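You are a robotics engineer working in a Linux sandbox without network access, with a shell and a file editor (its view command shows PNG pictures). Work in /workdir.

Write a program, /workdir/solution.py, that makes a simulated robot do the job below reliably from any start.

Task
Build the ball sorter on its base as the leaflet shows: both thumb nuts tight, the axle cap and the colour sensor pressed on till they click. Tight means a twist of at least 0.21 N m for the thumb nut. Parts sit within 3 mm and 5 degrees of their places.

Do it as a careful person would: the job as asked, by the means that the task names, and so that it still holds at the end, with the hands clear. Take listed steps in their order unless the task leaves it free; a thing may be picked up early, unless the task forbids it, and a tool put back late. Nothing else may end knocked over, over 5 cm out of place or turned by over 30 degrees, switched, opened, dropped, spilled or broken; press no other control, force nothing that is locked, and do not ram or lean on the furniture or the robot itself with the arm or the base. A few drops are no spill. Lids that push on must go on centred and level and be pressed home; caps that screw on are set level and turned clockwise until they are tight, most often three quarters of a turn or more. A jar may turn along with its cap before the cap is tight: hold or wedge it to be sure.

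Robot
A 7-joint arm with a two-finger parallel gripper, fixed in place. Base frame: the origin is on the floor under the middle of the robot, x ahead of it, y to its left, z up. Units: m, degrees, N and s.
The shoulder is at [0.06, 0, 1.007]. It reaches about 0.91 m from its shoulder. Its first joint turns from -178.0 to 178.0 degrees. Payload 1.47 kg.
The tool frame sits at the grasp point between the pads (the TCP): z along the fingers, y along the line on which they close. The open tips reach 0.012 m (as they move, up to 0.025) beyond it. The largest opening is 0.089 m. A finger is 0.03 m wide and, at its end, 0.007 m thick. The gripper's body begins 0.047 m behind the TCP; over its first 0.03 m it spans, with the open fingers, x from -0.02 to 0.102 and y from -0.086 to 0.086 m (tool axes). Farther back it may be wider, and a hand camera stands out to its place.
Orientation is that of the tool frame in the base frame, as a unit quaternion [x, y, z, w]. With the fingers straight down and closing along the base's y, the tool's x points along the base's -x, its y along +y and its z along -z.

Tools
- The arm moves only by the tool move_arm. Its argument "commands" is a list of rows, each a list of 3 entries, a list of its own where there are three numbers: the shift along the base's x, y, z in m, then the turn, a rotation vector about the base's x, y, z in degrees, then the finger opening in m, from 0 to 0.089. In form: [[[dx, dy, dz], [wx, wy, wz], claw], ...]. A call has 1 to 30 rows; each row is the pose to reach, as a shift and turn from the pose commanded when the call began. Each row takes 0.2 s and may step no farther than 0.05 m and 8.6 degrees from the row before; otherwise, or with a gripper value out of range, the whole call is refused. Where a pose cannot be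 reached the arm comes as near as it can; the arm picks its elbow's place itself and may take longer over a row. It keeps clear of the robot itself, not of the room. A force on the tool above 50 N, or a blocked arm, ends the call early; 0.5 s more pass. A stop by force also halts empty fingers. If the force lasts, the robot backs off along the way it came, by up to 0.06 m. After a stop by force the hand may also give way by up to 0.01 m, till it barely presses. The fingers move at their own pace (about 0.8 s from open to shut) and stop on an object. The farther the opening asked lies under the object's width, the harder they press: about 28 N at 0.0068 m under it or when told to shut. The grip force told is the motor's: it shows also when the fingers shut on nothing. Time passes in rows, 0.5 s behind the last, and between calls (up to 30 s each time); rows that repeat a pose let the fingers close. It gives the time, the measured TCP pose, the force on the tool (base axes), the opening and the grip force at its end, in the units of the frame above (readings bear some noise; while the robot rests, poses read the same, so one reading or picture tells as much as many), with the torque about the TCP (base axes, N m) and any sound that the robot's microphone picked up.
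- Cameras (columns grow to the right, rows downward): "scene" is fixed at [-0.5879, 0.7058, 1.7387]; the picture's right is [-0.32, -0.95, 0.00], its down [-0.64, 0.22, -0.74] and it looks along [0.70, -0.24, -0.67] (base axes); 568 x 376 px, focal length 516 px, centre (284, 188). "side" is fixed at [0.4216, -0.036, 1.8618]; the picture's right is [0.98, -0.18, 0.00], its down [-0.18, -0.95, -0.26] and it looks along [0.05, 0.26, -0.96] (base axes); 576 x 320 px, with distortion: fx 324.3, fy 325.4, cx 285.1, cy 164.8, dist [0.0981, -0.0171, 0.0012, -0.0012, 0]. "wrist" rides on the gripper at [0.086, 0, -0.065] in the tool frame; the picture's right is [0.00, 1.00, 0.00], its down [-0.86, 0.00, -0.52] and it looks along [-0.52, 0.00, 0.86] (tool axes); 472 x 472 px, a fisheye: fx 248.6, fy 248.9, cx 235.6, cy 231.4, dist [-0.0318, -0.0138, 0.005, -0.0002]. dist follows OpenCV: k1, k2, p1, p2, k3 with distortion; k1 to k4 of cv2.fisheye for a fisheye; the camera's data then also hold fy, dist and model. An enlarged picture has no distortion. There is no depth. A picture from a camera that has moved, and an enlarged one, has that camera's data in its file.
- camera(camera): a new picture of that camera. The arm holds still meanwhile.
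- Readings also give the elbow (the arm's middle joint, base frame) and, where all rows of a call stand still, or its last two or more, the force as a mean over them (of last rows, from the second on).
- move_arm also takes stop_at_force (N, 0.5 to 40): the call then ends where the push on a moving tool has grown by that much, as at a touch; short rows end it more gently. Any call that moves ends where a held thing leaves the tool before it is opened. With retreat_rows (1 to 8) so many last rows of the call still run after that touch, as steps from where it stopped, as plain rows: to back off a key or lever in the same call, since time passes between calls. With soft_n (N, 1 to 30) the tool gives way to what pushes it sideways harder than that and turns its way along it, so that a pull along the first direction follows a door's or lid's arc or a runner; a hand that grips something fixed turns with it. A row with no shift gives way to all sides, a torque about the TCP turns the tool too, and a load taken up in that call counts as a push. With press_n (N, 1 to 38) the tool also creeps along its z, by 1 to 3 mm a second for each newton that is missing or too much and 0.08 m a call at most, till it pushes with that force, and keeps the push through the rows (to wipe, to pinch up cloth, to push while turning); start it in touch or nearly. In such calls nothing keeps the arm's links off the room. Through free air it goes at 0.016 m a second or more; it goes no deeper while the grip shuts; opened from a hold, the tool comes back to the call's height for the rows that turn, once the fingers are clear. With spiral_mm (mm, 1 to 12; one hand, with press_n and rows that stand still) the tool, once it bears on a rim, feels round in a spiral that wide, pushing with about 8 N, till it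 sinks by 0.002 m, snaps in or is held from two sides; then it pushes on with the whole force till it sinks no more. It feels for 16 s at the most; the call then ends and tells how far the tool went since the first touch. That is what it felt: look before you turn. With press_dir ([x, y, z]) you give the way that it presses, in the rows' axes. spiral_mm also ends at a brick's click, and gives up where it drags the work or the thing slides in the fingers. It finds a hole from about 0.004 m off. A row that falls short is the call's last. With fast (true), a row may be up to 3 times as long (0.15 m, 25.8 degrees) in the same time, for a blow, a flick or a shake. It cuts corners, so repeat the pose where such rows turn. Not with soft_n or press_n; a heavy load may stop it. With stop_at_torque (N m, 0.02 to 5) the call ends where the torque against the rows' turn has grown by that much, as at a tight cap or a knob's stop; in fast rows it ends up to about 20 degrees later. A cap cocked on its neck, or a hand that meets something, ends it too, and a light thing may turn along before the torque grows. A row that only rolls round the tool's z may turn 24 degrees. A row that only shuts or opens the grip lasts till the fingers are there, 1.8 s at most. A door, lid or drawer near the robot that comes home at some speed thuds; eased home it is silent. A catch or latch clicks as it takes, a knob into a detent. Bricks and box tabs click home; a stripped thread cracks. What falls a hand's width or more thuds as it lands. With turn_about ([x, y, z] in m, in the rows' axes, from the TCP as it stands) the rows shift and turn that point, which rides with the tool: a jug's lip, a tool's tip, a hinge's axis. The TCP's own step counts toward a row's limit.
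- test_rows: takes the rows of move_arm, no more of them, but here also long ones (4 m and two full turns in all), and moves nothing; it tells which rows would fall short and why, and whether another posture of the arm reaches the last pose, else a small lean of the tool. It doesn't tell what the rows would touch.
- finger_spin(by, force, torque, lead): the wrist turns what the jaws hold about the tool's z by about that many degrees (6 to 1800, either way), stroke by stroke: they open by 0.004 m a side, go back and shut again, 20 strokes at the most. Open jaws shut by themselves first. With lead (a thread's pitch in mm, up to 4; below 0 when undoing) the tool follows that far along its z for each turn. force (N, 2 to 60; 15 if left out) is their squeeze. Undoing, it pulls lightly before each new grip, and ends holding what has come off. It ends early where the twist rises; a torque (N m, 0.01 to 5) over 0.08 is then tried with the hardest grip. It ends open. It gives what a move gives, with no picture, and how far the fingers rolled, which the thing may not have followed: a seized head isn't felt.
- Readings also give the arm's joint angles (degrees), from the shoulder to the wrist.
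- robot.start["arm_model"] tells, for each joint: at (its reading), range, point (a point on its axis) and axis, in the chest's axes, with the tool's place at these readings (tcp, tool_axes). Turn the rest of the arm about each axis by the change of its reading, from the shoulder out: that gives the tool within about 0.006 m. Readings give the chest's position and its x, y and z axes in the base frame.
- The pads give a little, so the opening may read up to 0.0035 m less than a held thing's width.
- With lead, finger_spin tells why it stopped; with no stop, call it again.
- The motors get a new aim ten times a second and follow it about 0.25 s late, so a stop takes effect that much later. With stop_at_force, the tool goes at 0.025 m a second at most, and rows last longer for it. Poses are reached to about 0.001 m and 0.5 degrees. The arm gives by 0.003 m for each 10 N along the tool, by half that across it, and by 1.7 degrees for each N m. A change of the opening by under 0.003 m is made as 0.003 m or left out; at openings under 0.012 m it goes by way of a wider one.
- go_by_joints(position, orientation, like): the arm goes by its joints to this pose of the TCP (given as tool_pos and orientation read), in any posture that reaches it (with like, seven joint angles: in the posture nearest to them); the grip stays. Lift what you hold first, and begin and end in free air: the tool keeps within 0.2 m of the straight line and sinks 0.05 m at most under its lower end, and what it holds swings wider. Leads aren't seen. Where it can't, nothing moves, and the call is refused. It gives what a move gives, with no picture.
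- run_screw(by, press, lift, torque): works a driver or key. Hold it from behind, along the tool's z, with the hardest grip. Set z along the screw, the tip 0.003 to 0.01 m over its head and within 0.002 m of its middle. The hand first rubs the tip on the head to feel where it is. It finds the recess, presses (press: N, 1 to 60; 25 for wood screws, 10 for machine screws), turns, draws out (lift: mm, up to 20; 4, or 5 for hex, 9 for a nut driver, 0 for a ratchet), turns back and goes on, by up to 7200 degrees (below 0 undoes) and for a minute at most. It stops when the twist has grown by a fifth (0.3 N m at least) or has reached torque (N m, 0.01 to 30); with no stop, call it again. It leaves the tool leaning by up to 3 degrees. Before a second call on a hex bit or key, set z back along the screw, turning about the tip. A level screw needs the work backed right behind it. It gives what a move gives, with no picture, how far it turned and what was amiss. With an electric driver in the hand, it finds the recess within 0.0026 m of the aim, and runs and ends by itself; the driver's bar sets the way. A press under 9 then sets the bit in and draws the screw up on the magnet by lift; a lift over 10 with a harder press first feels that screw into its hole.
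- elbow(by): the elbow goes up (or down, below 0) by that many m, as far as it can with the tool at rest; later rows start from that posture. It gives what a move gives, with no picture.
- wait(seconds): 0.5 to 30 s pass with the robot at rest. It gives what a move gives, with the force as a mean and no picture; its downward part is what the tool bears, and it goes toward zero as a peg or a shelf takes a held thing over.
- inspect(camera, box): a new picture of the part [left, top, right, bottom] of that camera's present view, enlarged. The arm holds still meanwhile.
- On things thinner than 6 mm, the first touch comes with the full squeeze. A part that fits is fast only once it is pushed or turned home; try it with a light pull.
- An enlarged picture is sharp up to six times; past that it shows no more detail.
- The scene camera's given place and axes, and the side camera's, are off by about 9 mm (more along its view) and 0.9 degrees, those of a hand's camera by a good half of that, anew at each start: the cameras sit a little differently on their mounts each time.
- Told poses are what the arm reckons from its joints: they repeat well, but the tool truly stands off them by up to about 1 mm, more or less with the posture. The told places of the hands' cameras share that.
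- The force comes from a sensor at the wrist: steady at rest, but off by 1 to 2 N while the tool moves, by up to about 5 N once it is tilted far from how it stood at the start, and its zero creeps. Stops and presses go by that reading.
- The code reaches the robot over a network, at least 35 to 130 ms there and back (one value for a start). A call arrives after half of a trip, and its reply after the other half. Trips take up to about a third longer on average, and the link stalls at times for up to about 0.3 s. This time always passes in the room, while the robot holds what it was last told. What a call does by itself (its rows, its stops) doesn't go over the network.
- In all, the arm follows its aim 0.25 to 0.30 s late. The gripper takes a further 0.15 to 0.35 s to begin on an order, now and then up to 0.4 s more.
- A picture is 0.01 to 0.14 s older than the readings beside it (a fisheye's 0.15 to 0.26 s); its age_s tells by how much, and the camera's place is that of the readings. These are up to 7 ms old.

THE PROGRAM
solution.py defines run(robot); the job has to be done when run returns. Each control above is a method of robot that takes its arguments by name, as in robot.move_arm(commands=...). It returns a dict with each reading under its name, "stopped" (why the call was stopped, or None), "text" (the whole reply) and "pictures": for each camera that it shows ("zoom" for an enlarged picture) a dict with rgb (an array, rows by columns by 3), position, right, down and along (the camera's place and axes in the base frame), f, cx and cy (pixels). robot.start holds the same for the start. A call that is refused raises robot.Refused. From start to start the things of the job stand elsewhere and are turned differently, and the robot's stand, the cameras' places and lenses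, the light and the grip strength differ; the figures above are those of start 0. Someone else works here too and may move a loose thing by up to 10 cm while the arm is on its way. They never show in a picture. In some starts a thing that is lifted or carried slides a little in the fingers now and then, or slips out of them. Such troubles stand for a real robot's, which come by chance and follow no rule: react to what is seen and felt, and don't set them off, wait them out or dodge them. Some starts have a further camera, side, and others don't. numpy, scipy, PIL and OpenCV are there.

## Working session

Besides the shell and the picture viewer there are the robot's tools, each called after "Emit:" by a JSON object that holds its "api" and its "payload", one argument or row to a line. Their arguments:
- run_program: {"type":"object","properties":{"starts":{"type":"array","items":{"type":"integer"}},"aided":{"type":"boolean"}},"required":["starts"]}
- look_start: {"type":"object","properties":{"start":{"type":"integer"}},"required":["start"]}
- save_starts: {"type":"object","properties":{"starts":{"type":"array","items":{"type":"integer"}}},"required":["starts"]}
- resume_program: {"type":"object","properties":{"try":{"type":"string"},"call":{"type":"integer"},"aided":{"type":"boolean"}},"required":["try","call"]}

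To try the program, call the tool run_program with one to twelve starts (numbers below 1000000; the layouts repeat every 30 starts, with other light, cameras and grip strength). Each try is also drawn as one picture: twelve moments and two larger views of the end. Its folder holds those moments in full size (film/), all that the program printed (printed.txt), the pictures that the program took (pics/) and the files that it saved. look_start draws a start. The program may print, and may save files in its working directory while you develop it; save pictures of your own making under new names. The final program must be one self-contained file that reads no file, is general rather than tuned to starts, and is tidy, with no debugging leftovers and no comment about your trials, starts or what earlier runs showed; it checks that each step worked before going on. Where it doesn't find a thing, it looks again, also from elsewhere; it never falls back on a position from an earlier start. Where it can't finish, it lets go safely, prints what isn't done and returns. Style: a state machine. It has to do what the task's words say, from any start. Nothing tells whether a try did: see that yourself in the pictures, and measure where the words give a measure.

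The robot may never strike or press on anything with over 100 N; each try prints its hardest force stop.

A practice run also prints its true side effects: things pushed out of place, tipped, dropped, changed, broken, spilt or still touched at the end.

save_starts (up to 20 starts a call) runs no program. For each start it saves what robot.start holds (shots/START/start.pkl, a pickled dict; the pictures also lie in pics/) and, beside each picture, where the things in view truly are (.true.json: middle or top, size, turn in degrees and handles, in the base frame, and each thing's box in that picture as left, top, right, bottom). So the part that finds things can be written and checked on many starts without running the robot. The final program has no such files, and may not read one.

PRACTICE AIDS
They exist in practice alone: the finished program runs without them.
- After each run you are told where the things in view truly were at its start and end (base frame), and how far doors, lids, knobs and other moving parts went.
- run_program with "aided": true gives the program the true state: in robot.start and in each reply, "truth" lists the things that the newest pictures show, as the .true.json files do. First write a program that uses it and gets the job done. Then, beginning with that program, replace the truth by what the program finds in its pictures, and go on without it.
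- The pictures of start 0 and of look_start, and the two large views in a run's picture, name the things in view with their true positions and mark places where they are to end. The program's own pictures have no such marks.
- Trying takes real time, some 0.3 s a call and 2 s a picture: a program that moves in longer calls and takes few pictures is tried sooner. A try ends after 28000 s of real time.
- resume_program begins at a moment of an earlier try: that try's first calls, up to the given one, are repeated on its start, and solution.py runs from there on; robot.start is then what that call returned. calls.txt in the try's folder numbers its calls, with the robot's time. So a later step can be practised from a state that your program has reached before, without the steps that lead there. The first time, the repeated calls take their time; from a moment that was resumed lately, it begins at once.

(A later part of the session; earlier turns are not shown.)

```bash
cd /workdir && cat dev/job.py
```

```text
from functools import partial
from plan import *

TABLE_HEIGHT = 0.74
NUT_TORQUE, NUT_PITCH, NUT_TRAVEL = 0.3, 1.25, 0.007
PROBES = ((-1, 0), (1, 0), (0, 1), (0, -1), (-2, 0), (2, 0))
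TRIES_PER_STEP = 16


class GiveUp(Exception):
    pass


class Job:
    """The state machine: each state is a method that returns the next state."""

    def __init__(self, robot):
        self.robot = robot
        self.arm = Arm(robot)
        self.eye = Eye(robot, self.arm)
        self.room = self.step = self.part = self.grasp = self.held = self.goal = None
        self.last_seen, self.entry = None, 0.0
        self.tries = self.searches = self.jams = 0
        self.failed_grasps, self.redone = [], []
        self.felt_home = self.finished = False

    def run(self):
        state = self.find_base
        state = resume(self) or state  #D
        while state:
            try:
                state = state()
            except Dropped:
                state = self.recover

    # Moving and looking

    def go(self, T):
        """Travels over everything to T; tells whether it got there."""
        arm = self.arm
        for retry in (False, True):
            if retry or (arm.tangled() and not arm.load):
                log(self, 'unwind', arm.joints)  #D
                arm.unwind()
            cloud = hand_cloud(round(max(arm.opening, arm.claw), 3))
            if arm.load:
                cloud = np.vstack([cloud, apply(self.held, self.part.kind.rough.cloud(0.004))])
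            path = route(arm.aim, T, cloud, self.room.relief(), arm.load) if self.room else [arm.aim] + sweep(arm.aim, T)
            legs = [straight(arm.aim, path[0], 0.025)] if path[0][2, 3] > arm.aim[2, 3] + 0.002 else []
            legs += [path[1:] + path[-1:]] + ([straight(path[-1], T, 0.02) + [T]] if path[-1][2, 3] > T[2, 3] + 0.001 else [])
            if not any(arm.follow(leg) for leg in legs):
                return True
            log(self, 'go failed', arm.reply['stopped'], delta(T, arm.pose), arm.joints)  #D
            if not reachable(T):
                break
        return False

    def view(self, point, distance, half, turn=0.0, slope=0.0):
        self.go(self.eye.vantage(point, distance, turn, slope))
        return self.eye.look(point, half)

    def view_table(self, turn=0.0):
        across = np.linspace(0.46, -0.46, 5)
        return [self.view(apply(self.room.base, (x, y, -BASE_HEIGHT)), 0.44, 0.21, turn)
                for y, row in ((0.13, across), (-0.13, across[::-1])) for x in row]

    def view_part(self, point, kind, all_round):
        """A picture from above and a slanting one, or three of these."""
        half = max(0.07, 0.65 * kind.size.max())
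        pictures = [self.view(point, 0.30, max(half, 0.14))]
        for turn in (0, 110, -110) if all_round else (0,):
            pictures.append(self.view(point, 0.16 + half, half, turn, 38 if all_round else 30))
        return pictures

    def sight_base(self, picture):
        """Corrects the base's pose by a picture taken close to it."""
        room = self.room
        before = room.base  #D
        room.base = refine([picture], room.assembly(), room.base, (1, 1, 1, 0, 0, 0.2), (6, 4, 3, 2))
        self.note = 'base ' + delta(before, room.base) + ' %.2f' % support(picture, room.assembly(), room.base)  #D

    def sight_held(self):
        """Measures how the part sits in the fingers; tells whether the camera has a fair view of it."""
        room, kind = self.room, self.part.kind
        middle = apply(self.arm.pose, (0, 0, 0.02) if kind is DECK else apply(self.held, kind.middle))
        picture = self.eye.look(middle, np.clip(0.7 * kind.size.max(), 0.025, 0.075))
        expected, pads = picture.tool @ self.held, picture.tool @ pose((0, 0, tip_length(self.arm.opening) - 0.008))
        whole = len(picture.outline(kind.rough, expected, 4)[0])
        picture.blockers = picture.blockers + [room.assembly().triangles(room.base)]

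        def fit(guesses, span, doubt):
            fits = [polish([picture], kind, T, doubt, pads, (10, 6, 4, 3, 2))
                    for _, T in search(picture, kind.rough, guesses, span, 0.0004, pads[:3, 2])[:3]]
            return max(((support(picture, kind.shape, T), T) for T in fits), key=lambda fit: fit[0], default=(0, expected))

        score, T = fit([expected], 0.003, (1, 0.5, 0.15, 0.2, 0.4, 1))
        log(self, 'held', delta(pads, T @ inverse(expected) @ pads), 'sup %.2f' % score, true(self, picture, kind, T))  #D
        slides = [about(pads, pose((0, 0, dz), turn=(0, swing, 0))) @ expected
                  for dz in (0, 0.002, 0.004, 0.007) for swing in (0, -3, 3, -6, 6, -10, 10, -15, 15, -21, 21)]
        better, slid = fit(slides, 0.005, (1, 0.5, 1, 0.2, 3, 1))
        log(self, 'slid' + '?!'[better > score + 0.08], delta(pads, slid @ inverse(expected) @ pads), 'sup %.2f' % better, true(self, picture, kind, slid))  #D
        if better > score + 0.08:
            score, T = better, slid
        keep(self, 'held', [picture], [(kind.shape, T)])  #D
        if len(picture.outline(kind.rough, expected, 4)[0]) < 0.6 * whole:
            return False
        if score > 0.2:
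            self.held = inverse(picture.tool) @ T
        return True

    def over_goal(self, height, opening):
        """The upright tool pose with the fingertips at that height in the fitted part, closing along it."""
        T = self.room.base @ self.goal
        tips = apply(T, (0, 0, height + tip_length(opening)))
        yaws = [bearing(tips)] if self.step.kind.round else [heading(T[:, 1]), heading(-T[:, 1])]
        return min((hand_pose(tips, yaw) for yaw in yaws), key=lambda T: abs(wrist_turn(T)))

    # States: getting ready

    def find_base(self):
        self.arm.unwind()
        scene = Picture(self.robot.start["pictures"]["scene"])
        ahead = bearing(scene.on_plane(scene.centre, TABLE_HEIGHT))
        for offset in (0, 30, -30, 60, -60, 90, -90):
            point = polar(0.55, ahead + offset, TABLE_HEIGHT + BASE_HEIGHT)
            picture = self.view(point, 0.55, 0.36)
            score, base = search(picture, BASE, [pose(point, yaw) for yaw in range(0, 360, 4)], 0.25, 0.0028)[0]
            base = refine([picture], BASE, base, (20, 20, 5, 0, 0, 5))
            if score > 0.55 and support(picture, BASE, base) > 0.5:
                self.calibrate(base)
                return self.survey
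        raise GiveUp("the base was not found")

    def calibrate(self, base):
        """Learns the camera's seat from five views of the base, and the base's height from a light touch."""
        arm, eye = self.arm, self.eye
        middle, pictures = apply(base, (0, -0.04, 0)), []
        for turn, pitch, distance in ((-130, -20, 0.36), (-60, 20, 0.33), (0, 0, 0.30), (60, -15, 0.33), (130, 20, 0.36)):
            self.go(eye.stand(middle, distance, bearing(middle) + turn, pitch))
            pictures.append(eye.look(middle, 0.14))
        base = eye.calibrate(pictures, BASE, base, 10)
        seen = base[2, 3]  #D
        bare = hand_pose(apply(base, (0, -0.125, tip_length(0))), heading(-base[:3, 1]) + 90)
        self.go(raised(bare, 0.16))
        arm.grip(0)
        arm.line(raised(bare, 0.006))
        if arm.line(raised(bare, -0.006), 0.0007, stop_at_force=3):
            base[2, 3] = arm.pose[2, 3] - tip_length(0)
        log(self, 'touch %.4f seen %.4f' % (base[2, 3], seen))  #D
        arm.rise(0.02)
        close = eye.look(apply(arm.pose, (0, 0, 0.05)), 0.08)
        arm.line(raised(bare, 0.16))
        arm.grip(WIDE)
        pickle.dump([{a: v for a, v in p.__dict__.items() if a not in ('tone', 'maps')} for p in pictures + [close]] + [base.copy(), eye.correction], open('cal.pkl', 'wb'))  #D
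        base = eye.calibrate(pictures + [close], BASE, base, 0.15)
        log(self, 'cal', base[:3, 3].round(4), (eye.correction[:3, 3] * 1000).round(1), [round(support(p, BASE, base), 2) for p in pictures])  #D
        self.room = Room(base, Palette(pictures, base))

    def survey(self):
        room = self.room
        picture = self.view(apply(room.base, (0, 0.17, 0)), 0.55, 0.36)
        guesses = [room.base @ pose((x, 0.22, -BASE_HEIGHT), yaw) for x in (-0.1, 0, 0.1) for yaw in range(-12, 13, 2)]
        room.leaflet = refine([picture], LEAFLET, search(picture, LEAFLET, guesses, 0.08, 0.002)[0][1], (10, 10, 0, 0, 0, 2))
        pictures = self.view_table()
        room.observe(pictures)
        room.trace_stand(pictures)
        log(self, 'survey', len(room.loose()), len(room.spots), 'min %.2f' % min(s.score for s in room.loose()))  #D
        if DEV.get('study'): return study(self)  #D
        return self.next_step

    def next_step(self):
        checkpoint(self)  #D
        self.step = next((step for step in STEPS if step not in self.room.fitted), None)
        self.tries = self.searches = 0
        self.failed_grasps, self.felt_home, self.finished, self.arm.heard = [], False, False, ""
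        self.last_seen = self.room.base[:3, 3]
        if DEV.get('until', 99) <= len(self.room.fitted): return None  #D
        return self.locate if self.step else self.review

    # States: finding and taking a part

    def candidates(self):
        return sorted((s for s in self.room.loose() if s.kind is self.step.kind),
                      key=lambda s: (not s.free, s.upright, radius(s.middle)))

    def locate(self):
        """Looks closely at the part."""
        room, kind = self.room, self.step.kind
        self.tries += 1
        if self.tries > TRIES_PER_STEP:
            raise GiveUp("no try at it succeeded")
        if not self.candidates():
            return self.search
        point = self.last_seen = self.candidates()[0].middle
        self.arm.claw = WIDE
        pictures = self.view_part(point, kind, kind in room.upset)
        room.observe(pictures)
        self.part = next((s for s in self.candidates() if np.linalg.norm(s.middle - point) < 0.03), None)
        keep(self, 'locate', pictures, [(s.kind.shape, s.pose) for s in room.loose()])  #D
        if self.part is None:
            log(self, 'not there')  #D
            return self.locate
        log(self, 'at', self.part.middle.round(3), 'tilt %.0f' % slant(self.part.pose[2, 2]), 'free' * self.part.free, [(s.kind.name, round(float(s.score), 2)) for spot in room.spots if self.part in spot for s in spot], true(self, pictures[0], kind, self.part.pose))  #D
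        if self.step.met(inverse(room.place(self.step)) @ self.part.pose):
            self.goal = inverse(room.base) @ self.part.pose
            room.forget(self.part)
            return self.secure
        return self.choose_grasp

    def search(self):
        """Looks for a part that has fallen or been moved: round about, on top of things, then all over the table."""
        room, kind = self.room, self.step.kind
        self.searches += 1
        self.arm.claw = WIDE
        room.upset.add(kind)
        pictures = [self.view(self.last_seen, 0.42, 0.22, turn, slope) for turn, slope in ((0, 0), (40 * self.searches % 120, 20))]
        room.observe(pictures)
        keep(self, 'search', pictures, [(s.kind.shape, s.pose) for s in room.loose()])  #D
        if room.misses(kind, 0.4):
            pictures = [self.view(self.last_seen, 0.33, 0.15, turn, slope) for turn, slope in ((0, 0), (100, 20), (-100, 20))]
            room.hunt(pictures, kind, self.last_seen, room.place(self.step) if self.goal is None else room.base @ self.goal)
            keep(self, 'hunt', pictures, [(s.kind.shape, s.pose) for s in room.loose()])  #D
        if room.misses(kind):
            room.observe(self.view_table(turn=wrap(60 * self.searches, 180)))
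        if room.misses(kind) and self.felt_home and self.secured():
            room.fitted[self.step] = self.goal
            return self.next_step
        log(self, 'search', [(s.middle.round(3), round(slant(s.pose[2, 2])), s.free, round(float(s.score), 2)) for s in self.candidates()])  #D
        if not self.candidates() and self.searches > 3:
            raise GiveUp("it was not found")
        return self.locate

    def recover(self):
        """Takes stock after a part has slipped out of the fingers."""
        arm, room = self.arm, self.room
        log(self, 'DROPPED at', (inverse(room.base) @ arm.pose @ self.held)[:3, 3].round(3), arm.reply['stopped'])  #D
        fell = apply(arm.pose @ self.held, self.part.kind.middle)
        self.last_seen = np.r_[fell[:2], fell[2] - room.relief().gap(fell[None], 6)]
        room.upset |= {self.part.kind} | {s.kind for s in room.loose() if np.linalg.norm(s.middle - self.last_seen) < 0.1}
        self.felt_home = False
        arm.rise(0.05)
        return self.search

    def choose_grasp(self):
        """Prefers a grasp that takes the part to its place; else one to right it, to fetch it or to clear a neighbour away."""
        room, part = self.room, self.part
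        neighbours = [s for s in room.loose() if s is not part and np.linalg.norm(s.middle - part.middle) < 0.1]
        neighbours.sort(key=lambda s: np.linalg.norm(s.middle - part.middle))
        plans = [(part, True)] * bool(part.upright) + [(s, False) for s in [part] + neighbours]
        if topple_due(self): plans = [(part, False)]  #D
        for self.part, direct in plans:
            kind, others = self.part.kind, room.relief(self.part)
            if direct:
                grips, ending = kind.grips, partial(placing, kind, room.place(self.step), relief=others)
            else:
                grips, ending = [*kind.grips, *kind.spare], partial(laying, kind)
            options = [grasp for grasp in grasps(self.part, grips, ending, room.relief(self.part, [self.part]), others)
                       if sum(grasp.resembles(failed) for failed in self.failed_grasps) < 2]
            if options:
                self.grasp = min(options, key=lambda grasp: grasp.cost + 2 * sum(map(grasp.resembles, self.failed_grasps)))
                log(self, 'grasp', kind.name, 'direct' * direct, 'w %.0f cost %.1f lean %.0f roll %.0f' % (self.grasp.width * 1000, self.grasp.cost, slant(-self.grasp.tool[2, 2]), wrist_turn(self.grasp.tool)))  #D
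                return partial(self.pick, self.carry if direct else self.lay_down)
        log(self, 'no grasp')  #D
        self.failed_grasps = []
        room.upset.add(part.kind)
        return self.locate

    def pick(self, then):
        arm, room, part, grasp = self.arm, self.room, self.part, self.grasp
        arm.claw = min(grasp.width + PICK_PLAY, WIDE)
        height = apply(part.pose, part.kind.shape.points)[:, 2].max() - apply(grasp.tool, hand_cloud(0.03))[:, 2].min() + 0.02
        if not self.go(raised(grasp.tool, height)):
            return self.miss
        picture = self.eye.look(apply(grasp.tool, (0, 0, 0.02)), 0.07)
        seen = nudge(picture, part.kind, part.pose)
        keep(self, 'pregrasp', [picture], [(part.kind.shape, seen)])  #D
        log(self, 'pre', delta(part.pose, seen), 'sup %.2f' % support(picture, part.kind.shape, seen), 'J', arm.joints)  #D
        if support(picture, part.kind.shape, seen) < 0.2:
            self.failed_grasps.append(grasp)
            return self.locate
        tool = seen @ inverse(part.pose) @ grasp.tool
        if arm.follow(straight(raised(tool, height - 0.005), tool, 0.004) + [tool], stop_at_force=6):
            log(self, 'blocked', arm.reply['stopped'], delta(tool, arm.pose))  #D
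            arm.line(raised(tool, height))
            return self.miss
        arm.grip(0)
        if abs(arm.opening - grasp.width) > 0.003:
            log(self, 'wrong width %.4f' % arm.opening, delta(tool, arm.pose))  #D
            arm.grip(max(grasp.width, arm.opening) + PICK_PLAY)
            arm.line(raised(tool, height))
            return self.miss
        arm.load, self.jams, self.felt_home = arm.opening, 0, False
        self.held = pose((inverse(arm.pose) @ tool)[:3, 3] * (1, 0, 1)) @ grasp.held
        room.forget(part)
        arm.rise(0.02, 0.01)
        if topple_due(self): topple(self)  #D
        return then

    def miss(self):
        self.failed_grasps.append(self.grasp)
        self.room.upset.add(self.part.kind)
        return self.locate

    def lay_down(self):
        """Sets the held part down in a clearing, as upright as the hand can turn it."""
        arm, room, kind = self.arm, self.room, self.part.kind
        relief, width = room.relief(), self.grasp.width
        way = laying(kind, self.held, width)
        local = way[1] if way else raised(hand_pose((0, 0, 0), 0), 0.04)
        for point in room.clearings(arm.pose[:3, 3])[:200]:
            tools = {turn: pose(point, bearing(point) + turn) @ local for turn in (90, -90, 60, -60, 120, -120, 30, -30)}
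            best = cheapest((cost + abs(abs(turn) - 90) / 30 + abs(wrist_turn(T) - wrist_turn(arm.pose)) / 400, T)
                            for turn, T in tools.items() if relief.gap(apply(T @ self.held, kind.shape.cloud()), 12) > -0.002
                            if (cost := hand_cost(T, width + RELEASE_PLAY, relief, relief)) is not None)
            if best and self.go(raised(best[1], 0.02)):
                break
        else:
            raise GiveUp("there is no room to set it down")
        arm.follow(straight(arm.aim, raised(best[1], 0.004), 0.004) + straight(raised(best[1], 0.004), best[1], 0.001), stop_at_force=4)
        left = Sighting(kind, arm.pose @ self.held, FOUND * 1.1, True)
        log(self, 'laid', kind.name, 'tilt %.0f lean %.0f' % (slant(left.pose[2, 2]), slant(-arm.pose[2, 2])), delta(best[1], arm.pose), (arm.reply['stopped'] or '')[:30])  #D
        arm.grip(width + RELEASE_PLAY)
        room.record([left])
        arm.rise(kind.size.max() / 2 + 0.03)
        if not (left.upright and self.part.upright):
            room.upset.add(kind)
        left.free = kind is DECK
        self.failed_grasps = []
        return self.locate

    # States: fitting a part

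    def carry(self):
        room, kind = self.room, self.step.kind
        relief = room.relief()
        way = placing(kind, room.place(self.step), self.held, self.grasp.width, relief)
        if way is None:
            return self.lay_down
        self.goal = inverse(room.base) @ way[1]
        self.entry = max(-relief.gap(apply(way[1], kind.shape.cloud()), 2), 0)
        return self.aim if self.go(raised(way[1] @ inverse(self.held), self.entry + 0.014)) else self.lay_down

    def aim(self):
        """Sees the held part and its place from one spot."""
        arm, room, kind, before = self.arm, self.room, self.step.kind, self.held
        for _ in range(3):
            if self.sight_held():
                break
            arm.rise(0.025)
        picture = self.eye.look(apply(arm.pose, (0, 0, 0.02)), max(0.08, 0.5 * kind.size.max()))
        picture.blockers = picture.blockers + [kind.rough.triangles(picture.tool @ self.held)]
        self.sight_base(picture)
        keep(self, 'hover', [picture], [(room.assembly(), room.base)])  #D
        change = inverse(before) @ self.held
        if np.linalg.norm(change[:3, 3]) > 0.004 or slant(change[2, 2]) > 3:
            self.tries += 1
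            return self.carry if self.tries < TRIES_PER_STEP / 2 else self.lay_down
        return self.insert

    def seat(self):
        """The tool's pose when the part is as far down as it can be pushed."""
        return raised(self.room.base @ self.goal @ inverse(self.held), NUT_TRAVEL if self.step.finish == "screw" else 0)

    def seated(self, allowance=0.0):
        short = self.arm.pose[2, 3] - self.seat()[2, 3]
        return self.clicked() or short < allowance + (0.0028 if self.step.finish == "click" else 0.0015)

    def lower(self, seat, start):
        """Goes down from a height over the seat till the part bears, slowly where it enters and where it lands."""
        entered, light = max(start - 0.01, 0.005), self.step.finish == "rest"
        heights = np.r_[np.arange(start, entered, -0.0015), np.arange(entered, 0.005, -0.004),
                        np.arange(min(start, 0.005), 0 if light else -0.016, -0.0012), [0.0] * light]
        self.arm.follow([raised(seat, height) for height in heights], stop_at_force=12)

    def insert(self):
        """Lowers the part; where it bears too soon, tries again a little to each side."""
        arm, goal, seat = self.arm, self.room.base @ self.goal, self.seat()
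        entry = self.entry - (NUT_TRAVEL if self.step.finish == "screw" else 0)
        arm.line(raised(seat, entry + 0.006))
        self.lower(seat, entry + 0.004)
        log(self, 'insert entry %.1f' % (entry * 1000), delta(seat, arm.pose), 'F', arm.reply['wrist_force'], (arm.reply['stopped'] or '')[:20], self.note)  #D
        if not self.seated() and self.step.kind is SMALL_GEAR:
            arm.press(6, [about(goal, pose(yaw=yaw)) @ arm.aim for yaw in (0, 3, 6, 9, 6, 3, 0, -3, -6, -9, -6, -3, 0, 0)])
            log(self, 'twist', delta(seat, arm.pose))  #D
        for x, y in PROBES:
            if self.seated():
                break
            beside = pose(apply(pose(yaw=heading(seat[:, 1]) + 90), (x * MM, y * MM, 0))) @ seat
            height = arm.pose[2, 3] - seat[2, 3] + 0.003
            arm.follow([raised(arm.aim, 0.003), raised(beside, height), raised(beside, height)])
            self.lower(beside, height)
            log(self, 'probe', x, y, delta(seat, arm.pose))  #D
        return self.release if self.seated() else self.feel

    def feel(self):
        """Feels round in a spiral and looks whether that took the part home; else lifts it off for a new aim."""
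        arm = self.arm
        arm.press(12, spiral_mm=3)
        log(self, 'spiral', delta(self.seat(), arm.pose))  #D
        self.sight_held()
        offset = inverse(self.seat() @ self.held) @ arm.pose @ self.held
        if self.seated(0.001) and slant(offset[2, 2]) < 5:
            return self.release
        self.jams += 1
        arm.rise(self.entry + 0.014 - offset[2, 3], 0.008)
        return self.carry if self.jams < 3 else self.lay_down

    def release(self):
        self.felt_home = True
        self.arm.grip(self.grasp.width + RELEASE_PLAY)
        self.arm.rise(self.step.kind.size[2] + 0.03)
        return self.secure

    def clicked(self):
        return self.step.finish == "click" and ("snap" in self.arm.heard or "click" in self.arm.heard)

    def secured(self):
        return self.step.finish is None or self.finished or self.clicked()

    def secure(self):
        return self.verify if self.secured() else {"screw": self.screw, "click": self.press, "rest": self.settle}[self.step.finish]

    def screw(self):
        """Spins a thumb nut down till the twist says that it is tight."""
        arm, grip = self.arm, NUT.grips[0]
        home = self.over_goal(grip.low * MM, grip.width * MM)
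        arm.claw = grip.width * MM + PICK_PLAY
        if DEV.get('noscrew'): self.room.fitted[self.step] = self.goal; return self.next_step  #D
        if not self.go(raised(home, 0.04)) or arm.line(raised(home, NUT_TRAVEL), 0.004, stop_at_force=6):
            return self.verify
        for _ in range(8):
            stopped = arm.note(self.robot.finger_spin(by=1800, force=15, torque=NUT_TORQUE, lead=NUT_PITCH))
            log(self, 'spin', delta(home, arm.pose), arm.reply.get('fingers rolled'), stopped)  #D
            arm.claw = min(arm.opening, WIDE)
            self.finished = "torque" in (stopped or "")
            if self.finished:
                break
            arm.line(pose(np.r_[(home - arm.pose)[:2, 3], max((home - arm.pose)[2, 3], 0)]) @ arm.pose)
        arm.rise(0.045)
        return self.verify

    def press(self):
        """Presses the part on with the shut fingertips."""
        arm = self.arm
        top = self.over_goal(self.step.kind.grips[0].high * MM, 0)
        self.go(raised(top, 0.035))
        arm.grip(0)
        arm.line(raised(top, -0.004), 0.002, stop_at_force=5)
        for force in (15, 25, 36):
            if not self.clicked():
                arm.press(force)
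                log(self, 'press', force, delta(top, arm.pose))  #D
        arm.rise(0.04)
        arm.grip(0.04)
        return self.verify

    def settle(self):
        """Pushes the feed tube's foot up to its peg and wipes it down flat, so that it does not tip under the hopper."""
        arm, room = self.arm, self.room
        relief = room.relief(plus=[Sighting(self.step.kind, room.base @ self.goal)])
        behind = room.base @ room.carrier(self.step) @ seat(x=-15, z=5)
        tools = [behind @ pose(turn=(roll, 0, 0)) @ pose(turn=(0, -12, 0)) @ hand_pose((-0.015, 0, tip_length(0)), yaw)
                 for roll in (0, 10, -10, 20, -20, 30, -30) for yaw in (0, 180)]
        best = cheapest((cost + slant(-T[2, 2]) / 8, T) for T in tools if (cost := hand_cost(T, 0, relief, relief)) is not None)
        log(self, 'settle', best and 'cost %.1f lean %.0f roll %.0f' % (best[0], slant(-best[1][2, 2]), wrist_turn(best[1])))  #D
        if best:
            start = raised(best[1], 0.0035)
            arm.grip(0)
            if self.go(raised(start, 0.09)) and not arm.line(start, 0.005, stop_at_force=6):
                arm.line(about(behind, seat(x=9)) @ start, 0.0005, stop_at_force=3)
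                log(self, 'pushed', delta(behind, arm.pose @ inverse(start) @ behind), (arm.reply['stopped'] or '')[:20])  #D
                wipe = [arm.aim] + [about(behind, seat(x=x, z=z)) @ arm.aim for x, z in ((2.5, 0), (2.5, -2), (-1, -3.5), (-4, -3.5))]
                arm.follow([T for A, B in zip(wipe, wipe[1:]) for T in straight(A, B, 0.0006)])
            arm.line(raised(start, 0.09))
        self.finished, arm.claw = True, WIDE
        self.go(raised(self.over_goal(self.step.kind.size[2], WIDE), 0.04))
        return self.verify

    def verify(self):
        room, kind = self.room, self.step.kind
        picture = self.eye.look(apply(room.base @ self.goal, kind.middle), max(0.09, 0.6 * kind.size.max()))
        hand = picture.blockers
        picture.blockers = hand + [kind.rough.triangles(room.base @ self.goal)]
        self.sight_base(picture)
        picture.blockers = hand + [room.assembly().triangles(room.base)]
        goal = room.base @ self.goal
        fits = [goal] + [T for _, T in search(picture, kind.rough, [goal], 0.004, 0.0005)]
        lean = 2 if self.step.finish == "rest" else 0
        fits = [polish([picture], kind, T, (1, 1, 0, lean, lean, 2 if kind.period else 0), pose(T[:3, 3])) for T in fits]
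        T = max(fits, key=lambda T: support(picture, kind.shape, T))
        keep(self, 'verify', [picture], [(kind.shape, T)])  #D
        log(self, 'verify', delta(goal, T), 'sup %.2f' % support(picture, kind.shape, T), true(self, picture, kind, T))  #D
        if lean and 1.8 < slant(T[2, 2]) < 7 and self.tries < 4:
            self.tries += 1
            return self.settle
        if support(picture, kind.shape, T) < 0.33 or not self.step.met(inverse(goal) @ T) or not self.secured():
            self.last_seen = goal[:3, 3]
            return self.search
        if kind in (FEED, HOPPER): report(self)  #D
        room.fitted[self.step] = inverse(room.base) @ T
        room.upset -= {kind} - set(room.wanted())
        self.goal = None
        return self.next_step

    def review(self):
        """Looks the finished sorter over and goes back, once, to any part that no longer shows at its place."""
        room = self.room
        self.arm.claw = WIDE
        picture = self.view(apply(room.base, (0, -0.04, 0.05)), 0.33, 0.15, 0, 25)
        self.sight_base(picture)
        keep(self, 'review', [picture], [(room.assembly(), room.base)])  #D
        hand, gone = picture.blockers, []
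        for step, T in room.fitted.items():
            shape, others = step.kind.shape, [(other, U) for other, U in room.fitted.items() if other is not step]
            picture.blockers = hand + [other.kind.rough.triangles(room.base @ U) for other, U in others]
            log(self, 'review', step.kind.name, len(picture.outline(shape, room.base @ T, 3)[0]), '%.2f' % support(picture, shape, room.base @ T), '%.2f' % support(picture, shape, nudge(picture, step.kind, room.base @ T, 0.002)))  #D
            if len(picture.outline(shape, room.base @ T, 3)[0]) > 100 and step not in self.redone:
                if support(picture, shape, nudge(picture, step.kind, room.base @ T, 0.002)) < 0.2:
                    gone.append(step)
        report(self, 'end', None)  #D
        for step in gone:
            del room.fitted[step]
        self.redone += gone
        return self.next_step if gone else None

    def let_go(self):
        """Frees the hand of whatever it holds and lifts it clear."""
        try:
            if self.arm.load:
                self.lay_down()
        except (GiveUp, Dropped):
            self.arm.grip(self.arm.opening + PICK_PLAY)
        self.arm.unwind()


def run(robot):
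    job = Job(robot)
    try:
        job.run()
    except (GiveUp, robot.Refused) as reason:
        print("Stopped:", reason)
        print("Not done:", ", ".join(kind.name for kind in job.room.wanted()) if job.room else "all of it")
        job.let_go()
```

```bash
cd /workdir && cat dev/arm.py dev/plan.py
```

```text
from functools import cache
from geo import *

SHOULDER = np.array([0.06, 0.0, 1.007])
UPPER_ARM, FOREARM, FOREARM_KINK = 0.2977, 0.3512, 12.7
WRIST_OFFSET, HAND_LENGTH, WRIST_LIMIT = 0.076, 0.247, 165.0
WIDE = 0.089


def bearing(point):
    return heading(np.asarray(point)[:2] - SHOULDER[:2])


def radius(point):
    return float(np.linalg.norm(np.asarray(point)[:2] - SHOULDER[:2]))


def polar(r, angle, z):
    return np.array([SHOULDER[0] + r * np.cos(np.radians(angle)), SHOULDER[1] + r * np.sin(np.radians(angle)), z])


def hand_pose(point, yaw, pitch=0.0):
    """The tool pointing down with its x axis heading along yaw, then leaned that way by pitch."""
    return pose(point, yaw) @ pose(turn=(180, 0, 0)) @ pose(turn=(0, pitch, 0))


def tip_length(opening):
    """How far the fingertips reach beyond the TCP; they swing forward as they close."""
    return np.sqrt(0.055 ** 2 - (opening / 2 - 0.009) ** 2) - 0.030


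def wrist_turn(T):
    """How far the tool is rolled from the posture with its camera facing away from the shoulder."""
    return heading((T[:3, 3] - SHOULDER) @ T[:3, :3])


def wrist_centre(T):
    turn = np.radians(wrist_turn(T))
    return apply(T, (-WRIST_OFFSET * np.cos(turn), -WRIST_OFFSET * np.sin(turn), -HAND_LENGTH))


def stretch(T):
    return float(np.linalg.norm(wrist_centre(T) - SHOULDER))


def wrist_bend(T):
    """How far the hand is bent down from the forearm's line; near zero the wrist is apt to flip over."""
    line, distance = unit(wrist_centre(T) - SHOULDER), stretch(T)
    corner = slant((distance ** 2 + FOREARM ** 2 - UPPER_ARM ** 2) / (2 * distance * FOREARM))
    return slant(line @ T[:3, 2]) - corner - FOREARM_KINK


def reachable(T):
    return 0.16 < stretch(T) < 0.638 and abs(wrist_turn(T)) < WRIST_LIMIT


def easy(T):
    return reachable(T) and stretch(T) < 0.625 and wrist_bend(T) > 12 and radius(wrist_centre(T)) > 0.15


def hand_boxes(opening):
    """The gripper, its camera and the wrist as boxes (low corner, high corner; mm) in the tool frame."""
    w, t = opening / 2 / MM, tip_length(opening) / MM
    finger = [((-16, w, t - 41), (16, w + 7, t)), ((-9, w + 6, t - 41), (9, w + 14, t - 8)),
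              ((-15, w + 2, -52), (15, w + 19, t - 40)), ((-8, w + 15, -90), (8, w + 43, t - 58))]
    mirrored = [((lo[0], -hi[1], lo[2]), (hi[0], -lo[1], hi[2])) for lo, hi in finger]
    body = [((-25, -54, -85), (25, 54, -48)), ((-31, -54, -115), (31, 54, -85)), ((-46, -54, -280), (46, 54, -115)),
            ((72, -16, -104), (112, 16, -60)), ((35, -7, -135), (85, 7, -88)), ((-62, -36, -128), (-34, 36, -82))]
    return np.array(finger + mirrored + body, float)


def box_shape(low, high):
    return block(*(high - low)[:2], low[2], high[2]).at(*(high + low)[:2] / 2)


def hand_triangles(T, opening):
    """What of the gripper can stand in its camera's view."""
    return np.vstack([box_shape(low - (1.5, 1.5, 0), high + 1.5).triangles(T) for low, high in hand_boxes(opening)[:9]])


@cache
def hand_cloud(opening):
    boxes = hand_boxes(opening)
    return np.vstack([box_shape(*box).cloud(0.003) for box in boxes[:8]]
                     + [box_shape(low - 3, high + 3).cloud(0.008) for low, high in boxes[8:]])


def sweep(A, B, pull_in=0.0):
    """Poses from A to B, one row apart, swinging round the shoulder and never through the wrist's end stop."""
    def describe(T):
        axis = np.cross((0, 0, -1), T[:3, 2])
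        lean = unit(axis) * np.degrees(np.arctan2(np.linalg.norm(axis), -T[2, 2]))
        angle = bearing(T[:3, 3])
        roll = wrap(heading(pose(turn=-lean)[:3, :3] @ T[:3, 0]) - angle - wrist_turn(T)) + wrist_turn(T)
        return np.r_[radius(T[:3, 3]), angle, T[2, 3], roll, pose(yaw=-angle)[:3, :3] @ lean]

    def build(v):
        return pose(polar(*v[:3]), v[1]) @ pose(turn=v[4:]) @ hand_pose((0, 0, 0), v[3])

    a, b = describe(A), describe(B)
    d = b - a
    length = np.linalg.norm([abs(d[0]) + np.pi * pull_in, d[2], max(a[0], b[0]) * np.radians(d[1])])
    turn = np.hypot(d[1] + d[3], np.linalg.norm(d[4:]) + np.radians(abs(d[1])) * np.linalg.norm(a[4:]))
    n = int(max(length / 0.035, turn / 6.5)) + 1
    return [build(a + d * t - np.eye(7)[0] * pull_in * np.sin(np.pi * t)) for t in np.arange(1, n + 1) / n]


def blend(A, B, share):
    turn = Rotation.from_matrix(B[:3, :3] @ A[:3, :3].T).as_rotvec(degrees=True)
    return pose(A[:3, 3] + share * (B - A)[:3, 3], turn=share * turn) @ pose(-A[:3, 3]) @ A


def straight(A, B, step, turn=5.0):
    n = int(max(np.linalg.norm((B - A)[:3, 3]) / step, angle_of(inverse(A) @ B) / turn)) + 1
    return [blend(A, B, k / n) for k in range(1, n + 1)]


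class Dropped(Exception):
    """The held part has left the fingers."""


class Arm:
    """Moves by absolute poses. `aim` is the pose last commanded, drawn a little toward the pose read."""

    def __init__(self, robot):
        self.robot = robot
        self.load, self.heard = None, ""
        self.note(robot.start)
        self.claw = min(self.opening, WIDE)

    def note(self, reply):
        """Takes in the readings of a reply and returns why the call was stopped, or None."""
        self.reply = reply  #D
        unusual(reply)  #D
        self.pose = self.aim = pose(reply["tool_pos"])
        self.pose[:3, :3] = Rotation.from_quat(reply["orientation"]).as_matrix()
        self.opening, self.joints = reply["gripper_width"], reply["joint angles"]
        self.heard += str(reply.get("heard", ""))
        if self.load and (self.opening < self.load - 0.006 or "left the tool" in (reply["stopped"] or "")):
            self.load = None
            raise Dropped
        return reply["stopped"]

    def follow(self, poses, **options):
        """Runs through the poses; returns why it did not get to the last one, or None."""
        poses = [T for A, B in zip([self.aim] + poses, poses) for T in straight(A, B, 0.045, 8.0)]
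        while poses:
            chunk, poses = poses[:30], poses[30:]
            if poses:
                chunk, poses = chunk[:-1] + chunk[-2:-1], chunk[-1:] + poses
            rows = [[(T - self.aim)[:3, 3].tolist(),
                     Rotation.from_matrix(T[:3, :3] @ self.aim[:3, :3].T).as_rotvec(degrees=True).tolist(), self.claw]
                    for T in chunk]
            stopped = self.note(self.robot.move_arm(commands=rows, **options))
            if stopped or "press_n" in options:
                return stopped
            miss = inverse(chunk[-1]) @ self.pose
            if np.linalg.norm(miss[:3, 3]) > 0.008 or angle_of(miss) > 3:
                return "fell short"
            if np.linalg.norm(miss[:3, 3]) < 0.003:
                self.aim = blend(chunk[-1], self.pose, 0.25)
        return None

    def line(self, T, step=0.02, **options):
        return self.follow(straight(self.aim, T, step) + [T], **options)

    def rise(self, height, step=0.02):
        return self.line(raised(self.aim, height), step)

    def press(self, force, poses=None, **options):
        return self.follow(poses or [self.aim] * 8, press_n=force, press_dir=[0, 0, -1], **options)

    def grip(self, opening):
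        self.load, self.claw = None, float(np.clip(opening, 0, WIDE))
        return self.follow([self.aim] * 2)

    def tangled(self):
        return abs(self.joints[2]) > 55 or abs(self.joints[4]) > 110

    def unwind(self):
        """Rises into free air and takes the plain posture, elbow up and wrist in mid range."""
        angle = bearing(self.pose[:3, 3])
        if self.pose[2, 3] < 0.94:
            self.rise(0.95 - self.pose[2, 3], 0.03)
        high = self.pose.copy()
        high[:3, 3] = polar(0.42, angle, 1.12)
        self.line(high, 0.035)
        goal = hand_pose(high[:3, 3], angle)
        try:
            self.note(self.robot.go_by_joints(position=goal[:3, 3].tolist(),
                                              orientation=Rotation.from_matrix(goal[:3, :3]).as_quat().tolist(),
                                              like=[angle, -10, 0, 105, 0, 85, 0]))
        except self.robot.Refused:
            self.follow(sweep(self.pose, goal))
from room import *

PICK_PLAY, RELEASE_PLAY = 0.010, 0.007
TIP_GAP = 0.001


@dataclass
class Grasp:
    """`tool` is the pose to close the fingers in, `held` the part's pose in the tool frame after that."""
    tool: np.ndarray
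    held: np.ndarray
    width: float
    cost: float

    def resembles(self, other):
        change = inverse(self.tool) @ other.tool
        return angle_of(change) < 12 and np.linalg.norm(change[:3, 3]) < 0.012


def hand_cost(T, opening, tight, others):
    """What speaks against lowering the open hand to T; None if it can't be done."""
    hand = apply(T, hand_cloud(round(opening, 3)))
    if tight.gap(hand, 1) < TIP_GAP * 0.9 or not (reachable(T) and reachable(raised(T, 0.04))) or wrist_bend(T) < -12:
        return None
    crowding = sum(cost for margin, cost in ((3, 3.0), (6, 1.0), (12, 0.3)) if others.gap(hand, margin) < 0)
    return crowding + (wrist_turn(T) / 150) ** 2 + max(stretch(T) - 0.61, 0) * 30 + max(12 - wrist_bend(T), 0) / 8


def cheapest(options):
    return min((option for option in options if option[0] is not None), key=lambda option: option[0], default=None)


def placing(kind, place, held, width, relief):
    """The best pose that a held part can take at its place, as (cost, pose); None if there is none."""
    turn = kind.period * round(15 / kind.period) if kind.toothed else kind.period or 15
    goals = [place @ pose(yaw=yaw) for yaw in np.arange(0, 360, turn)]
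    return cheapest((hand_cost(goal @ inverse(held), width + RELEASE_PLAY, relief, relief), goal) for goal in goals)


def laying(kind, held, width):
    """How to let go of a held part so that it comes to rest as nearly upright as can be.

    Returns (cost, the tool's pose for a table at the origin), or None.
    """
    options = []
    for pitch in range(-32, 61, 4):
        tool = hand_pose((0, 0, 0), 0, pitch)
        T = tool @ held
        footing = kind.footings[np.argmin(kind.footings @ T[2, :3])]
        tipping, foot = slant(-footing @ T[2, :3]), (kind.shape.points @ T[2, :3]).min() + T[2, 3]
        drop = max(foot + TIP_GAP + 0.0003 - (hand_cloud(round(width + RELEASE_PLAY, 3)) @ tool[2, :3]).min(), 0)
        if drop < 0.0045 and tipping < 20:
            cost = slant(-footing[2]) / 5 + tipping / 4 + drop / 0.002 + abs(pitch) / 30
            options.append((cost, pose(np.r_[-apply(T, kind.middle)[:2], drop - foot]) @ tool))
    return cheapest(options)


def grip_pose(grip, yaw, pitch, lift, back):
    """The tool's pose in the part's frame, `lift` mm short of the grip's far end and `back` mm short of its far side."""
    lean = np.sin(np.radians(pitch))
    inset = lift + 15 * abs(lean)
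    tips = (12 * lean - back * np.sign(lean), 0, grip.low + inset if abs(pitch) <= 90 else grip.high - inset)
    return hand_pose(apply(pose((grip.x, grip.y, 0), yaw), tips) * MM, yaw, pitch) @ pose((0, 0, -tip_length(grip.width * MM)))


def bite(grip, local):
    """How many mm of the grip's middle line lie between the pads."""
    line = apply(inverse(local), [(grip.x * MM, grip.y * MM, z * MM) for z in np.arange(grip.low + 0.5, grip.high)])
    return np.sum((np.abs(line[:, 0]) < 0.015) & (line[:, 2] < tip_length(grip.width * MM)))


def attitudes(part, grip):
    """The ways of the hand worth trying on a grip, as (yaw, pitch, roll, back) in the part's frame."""
    up = part.pose[2, :3]
    yaws = range(0, 360, 15) if grip.across is None else (grip.across - 90, grip.across + 90)
    if part.upright:
        rolls = (0,) if grip.across is None or part.kind is DECK else (0, -5, 5, -10, 10, -15, 15)
        return product(yaws, (0, 8, -8, 16, -16, 24, -24, 32, 40), rolls, (0,))
    if grip.across is None:
        yaws = yaws[::2] if up[2] < -0.97 else (heading(up), heading(-up))
    tools = ((yaw, pitch, up @ hand_pose((0, 0, 0), yaw, pitch)[:3, :3]) for yaw in yaws for pitch in range(-174, 180, 6))
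    return [(yaw, pitch, 0, back) for yaw, pitch, (x, y, z) in tools for back in range(0, 16, 3)
            if abs(y) < 0.5 and z < -0.48 and x > -0.55]


def grasps(part, grips, ending, tight, others):
    """The ways to take a part, best first. ending(held, width) tells the cost of putting it down again, or None."""
    options, endings = [], {}
    for number, grip in enumerate(grips):
        width = grip.width * MM
        pads = pose((0, 0, tip_length(width) - 0.008))
        for yaw, pitch, roll, back in attitudes(part, grip):
            for lift in range(0 if part.upright else -4, int((grip.high - grip.low) / 2) + 1, 2):
                local = grip_pose(grip, yaw, pitch, lift, back)
                tool = part.pose @ local @ about(pads, pose(turn=(roll, 0, 0)))
                cost = hand_cost(tool, width + PICK_PLAY, tight, others)
                if cost is None or bite(grip, local) < 4:
                    continue
                key = (number, 0 if part.kind.round else yaw, pitch, lift, back)
                if key not in endings:
                    endings[key] = ending(inverse(local), width)
                if endings[key]:
                    cost += endings[key][0] + grip.cost + slant(-tool[2, 2]) / 8 + abs(roll) / 3 + 20 / bite(grip, local)
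                    options.append(Grasp(tool, inverse(local), width, cost + max(lift, 0) / 6))
                    break
    return sorted(options, key=lambda grasp: grasp.cost)


def route(A, B, cloud, relief, low):
    """A path from straight above A to straight above B that keeps the cloud (tool frame) clear of everything.

    With `low` it climbs as late and comes down as early as it can.
    """
    options = []
    for pull_in in (0, 0.05, 0.1, 0.16, 0.24):
        path = [A] + sweep(A, B, pull_in)
        needed = np.array([T[2, 3] for T in path])
        if low:
            needed[1:-1] = needed.min()
        for k in range(len(path) - 1):
            for T in [path[k]] + straight(path[k], path[k + 1], 0.012):
                needed[k:k + 2] = np.maximum(needed[k:k + 2], T[2, 3] + 0.012 - relief.gap(apply(T, cloud), 12))
        k = np.arange(len(path))
        heights = np.max(needed - 0.02 * np.maximum(np.abs(k - k[:, None]) - 1, 0), axis=1)
        path = [raised(T, z - T[2, 3]) for T, z in zip(path, heights)]
        strain = max(max(stretch(T) - 0.635, 0.15 - radius(wrist_centre(T)), 0) for T in path)
        options.append((heights.max() + 0.6 * pull_in + 20 * strain, path))
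        if not strain and heights.max() < max(A[2, 3], B[2, 3]) + 0.1:
            break
    return cheapest(options)[1]
```

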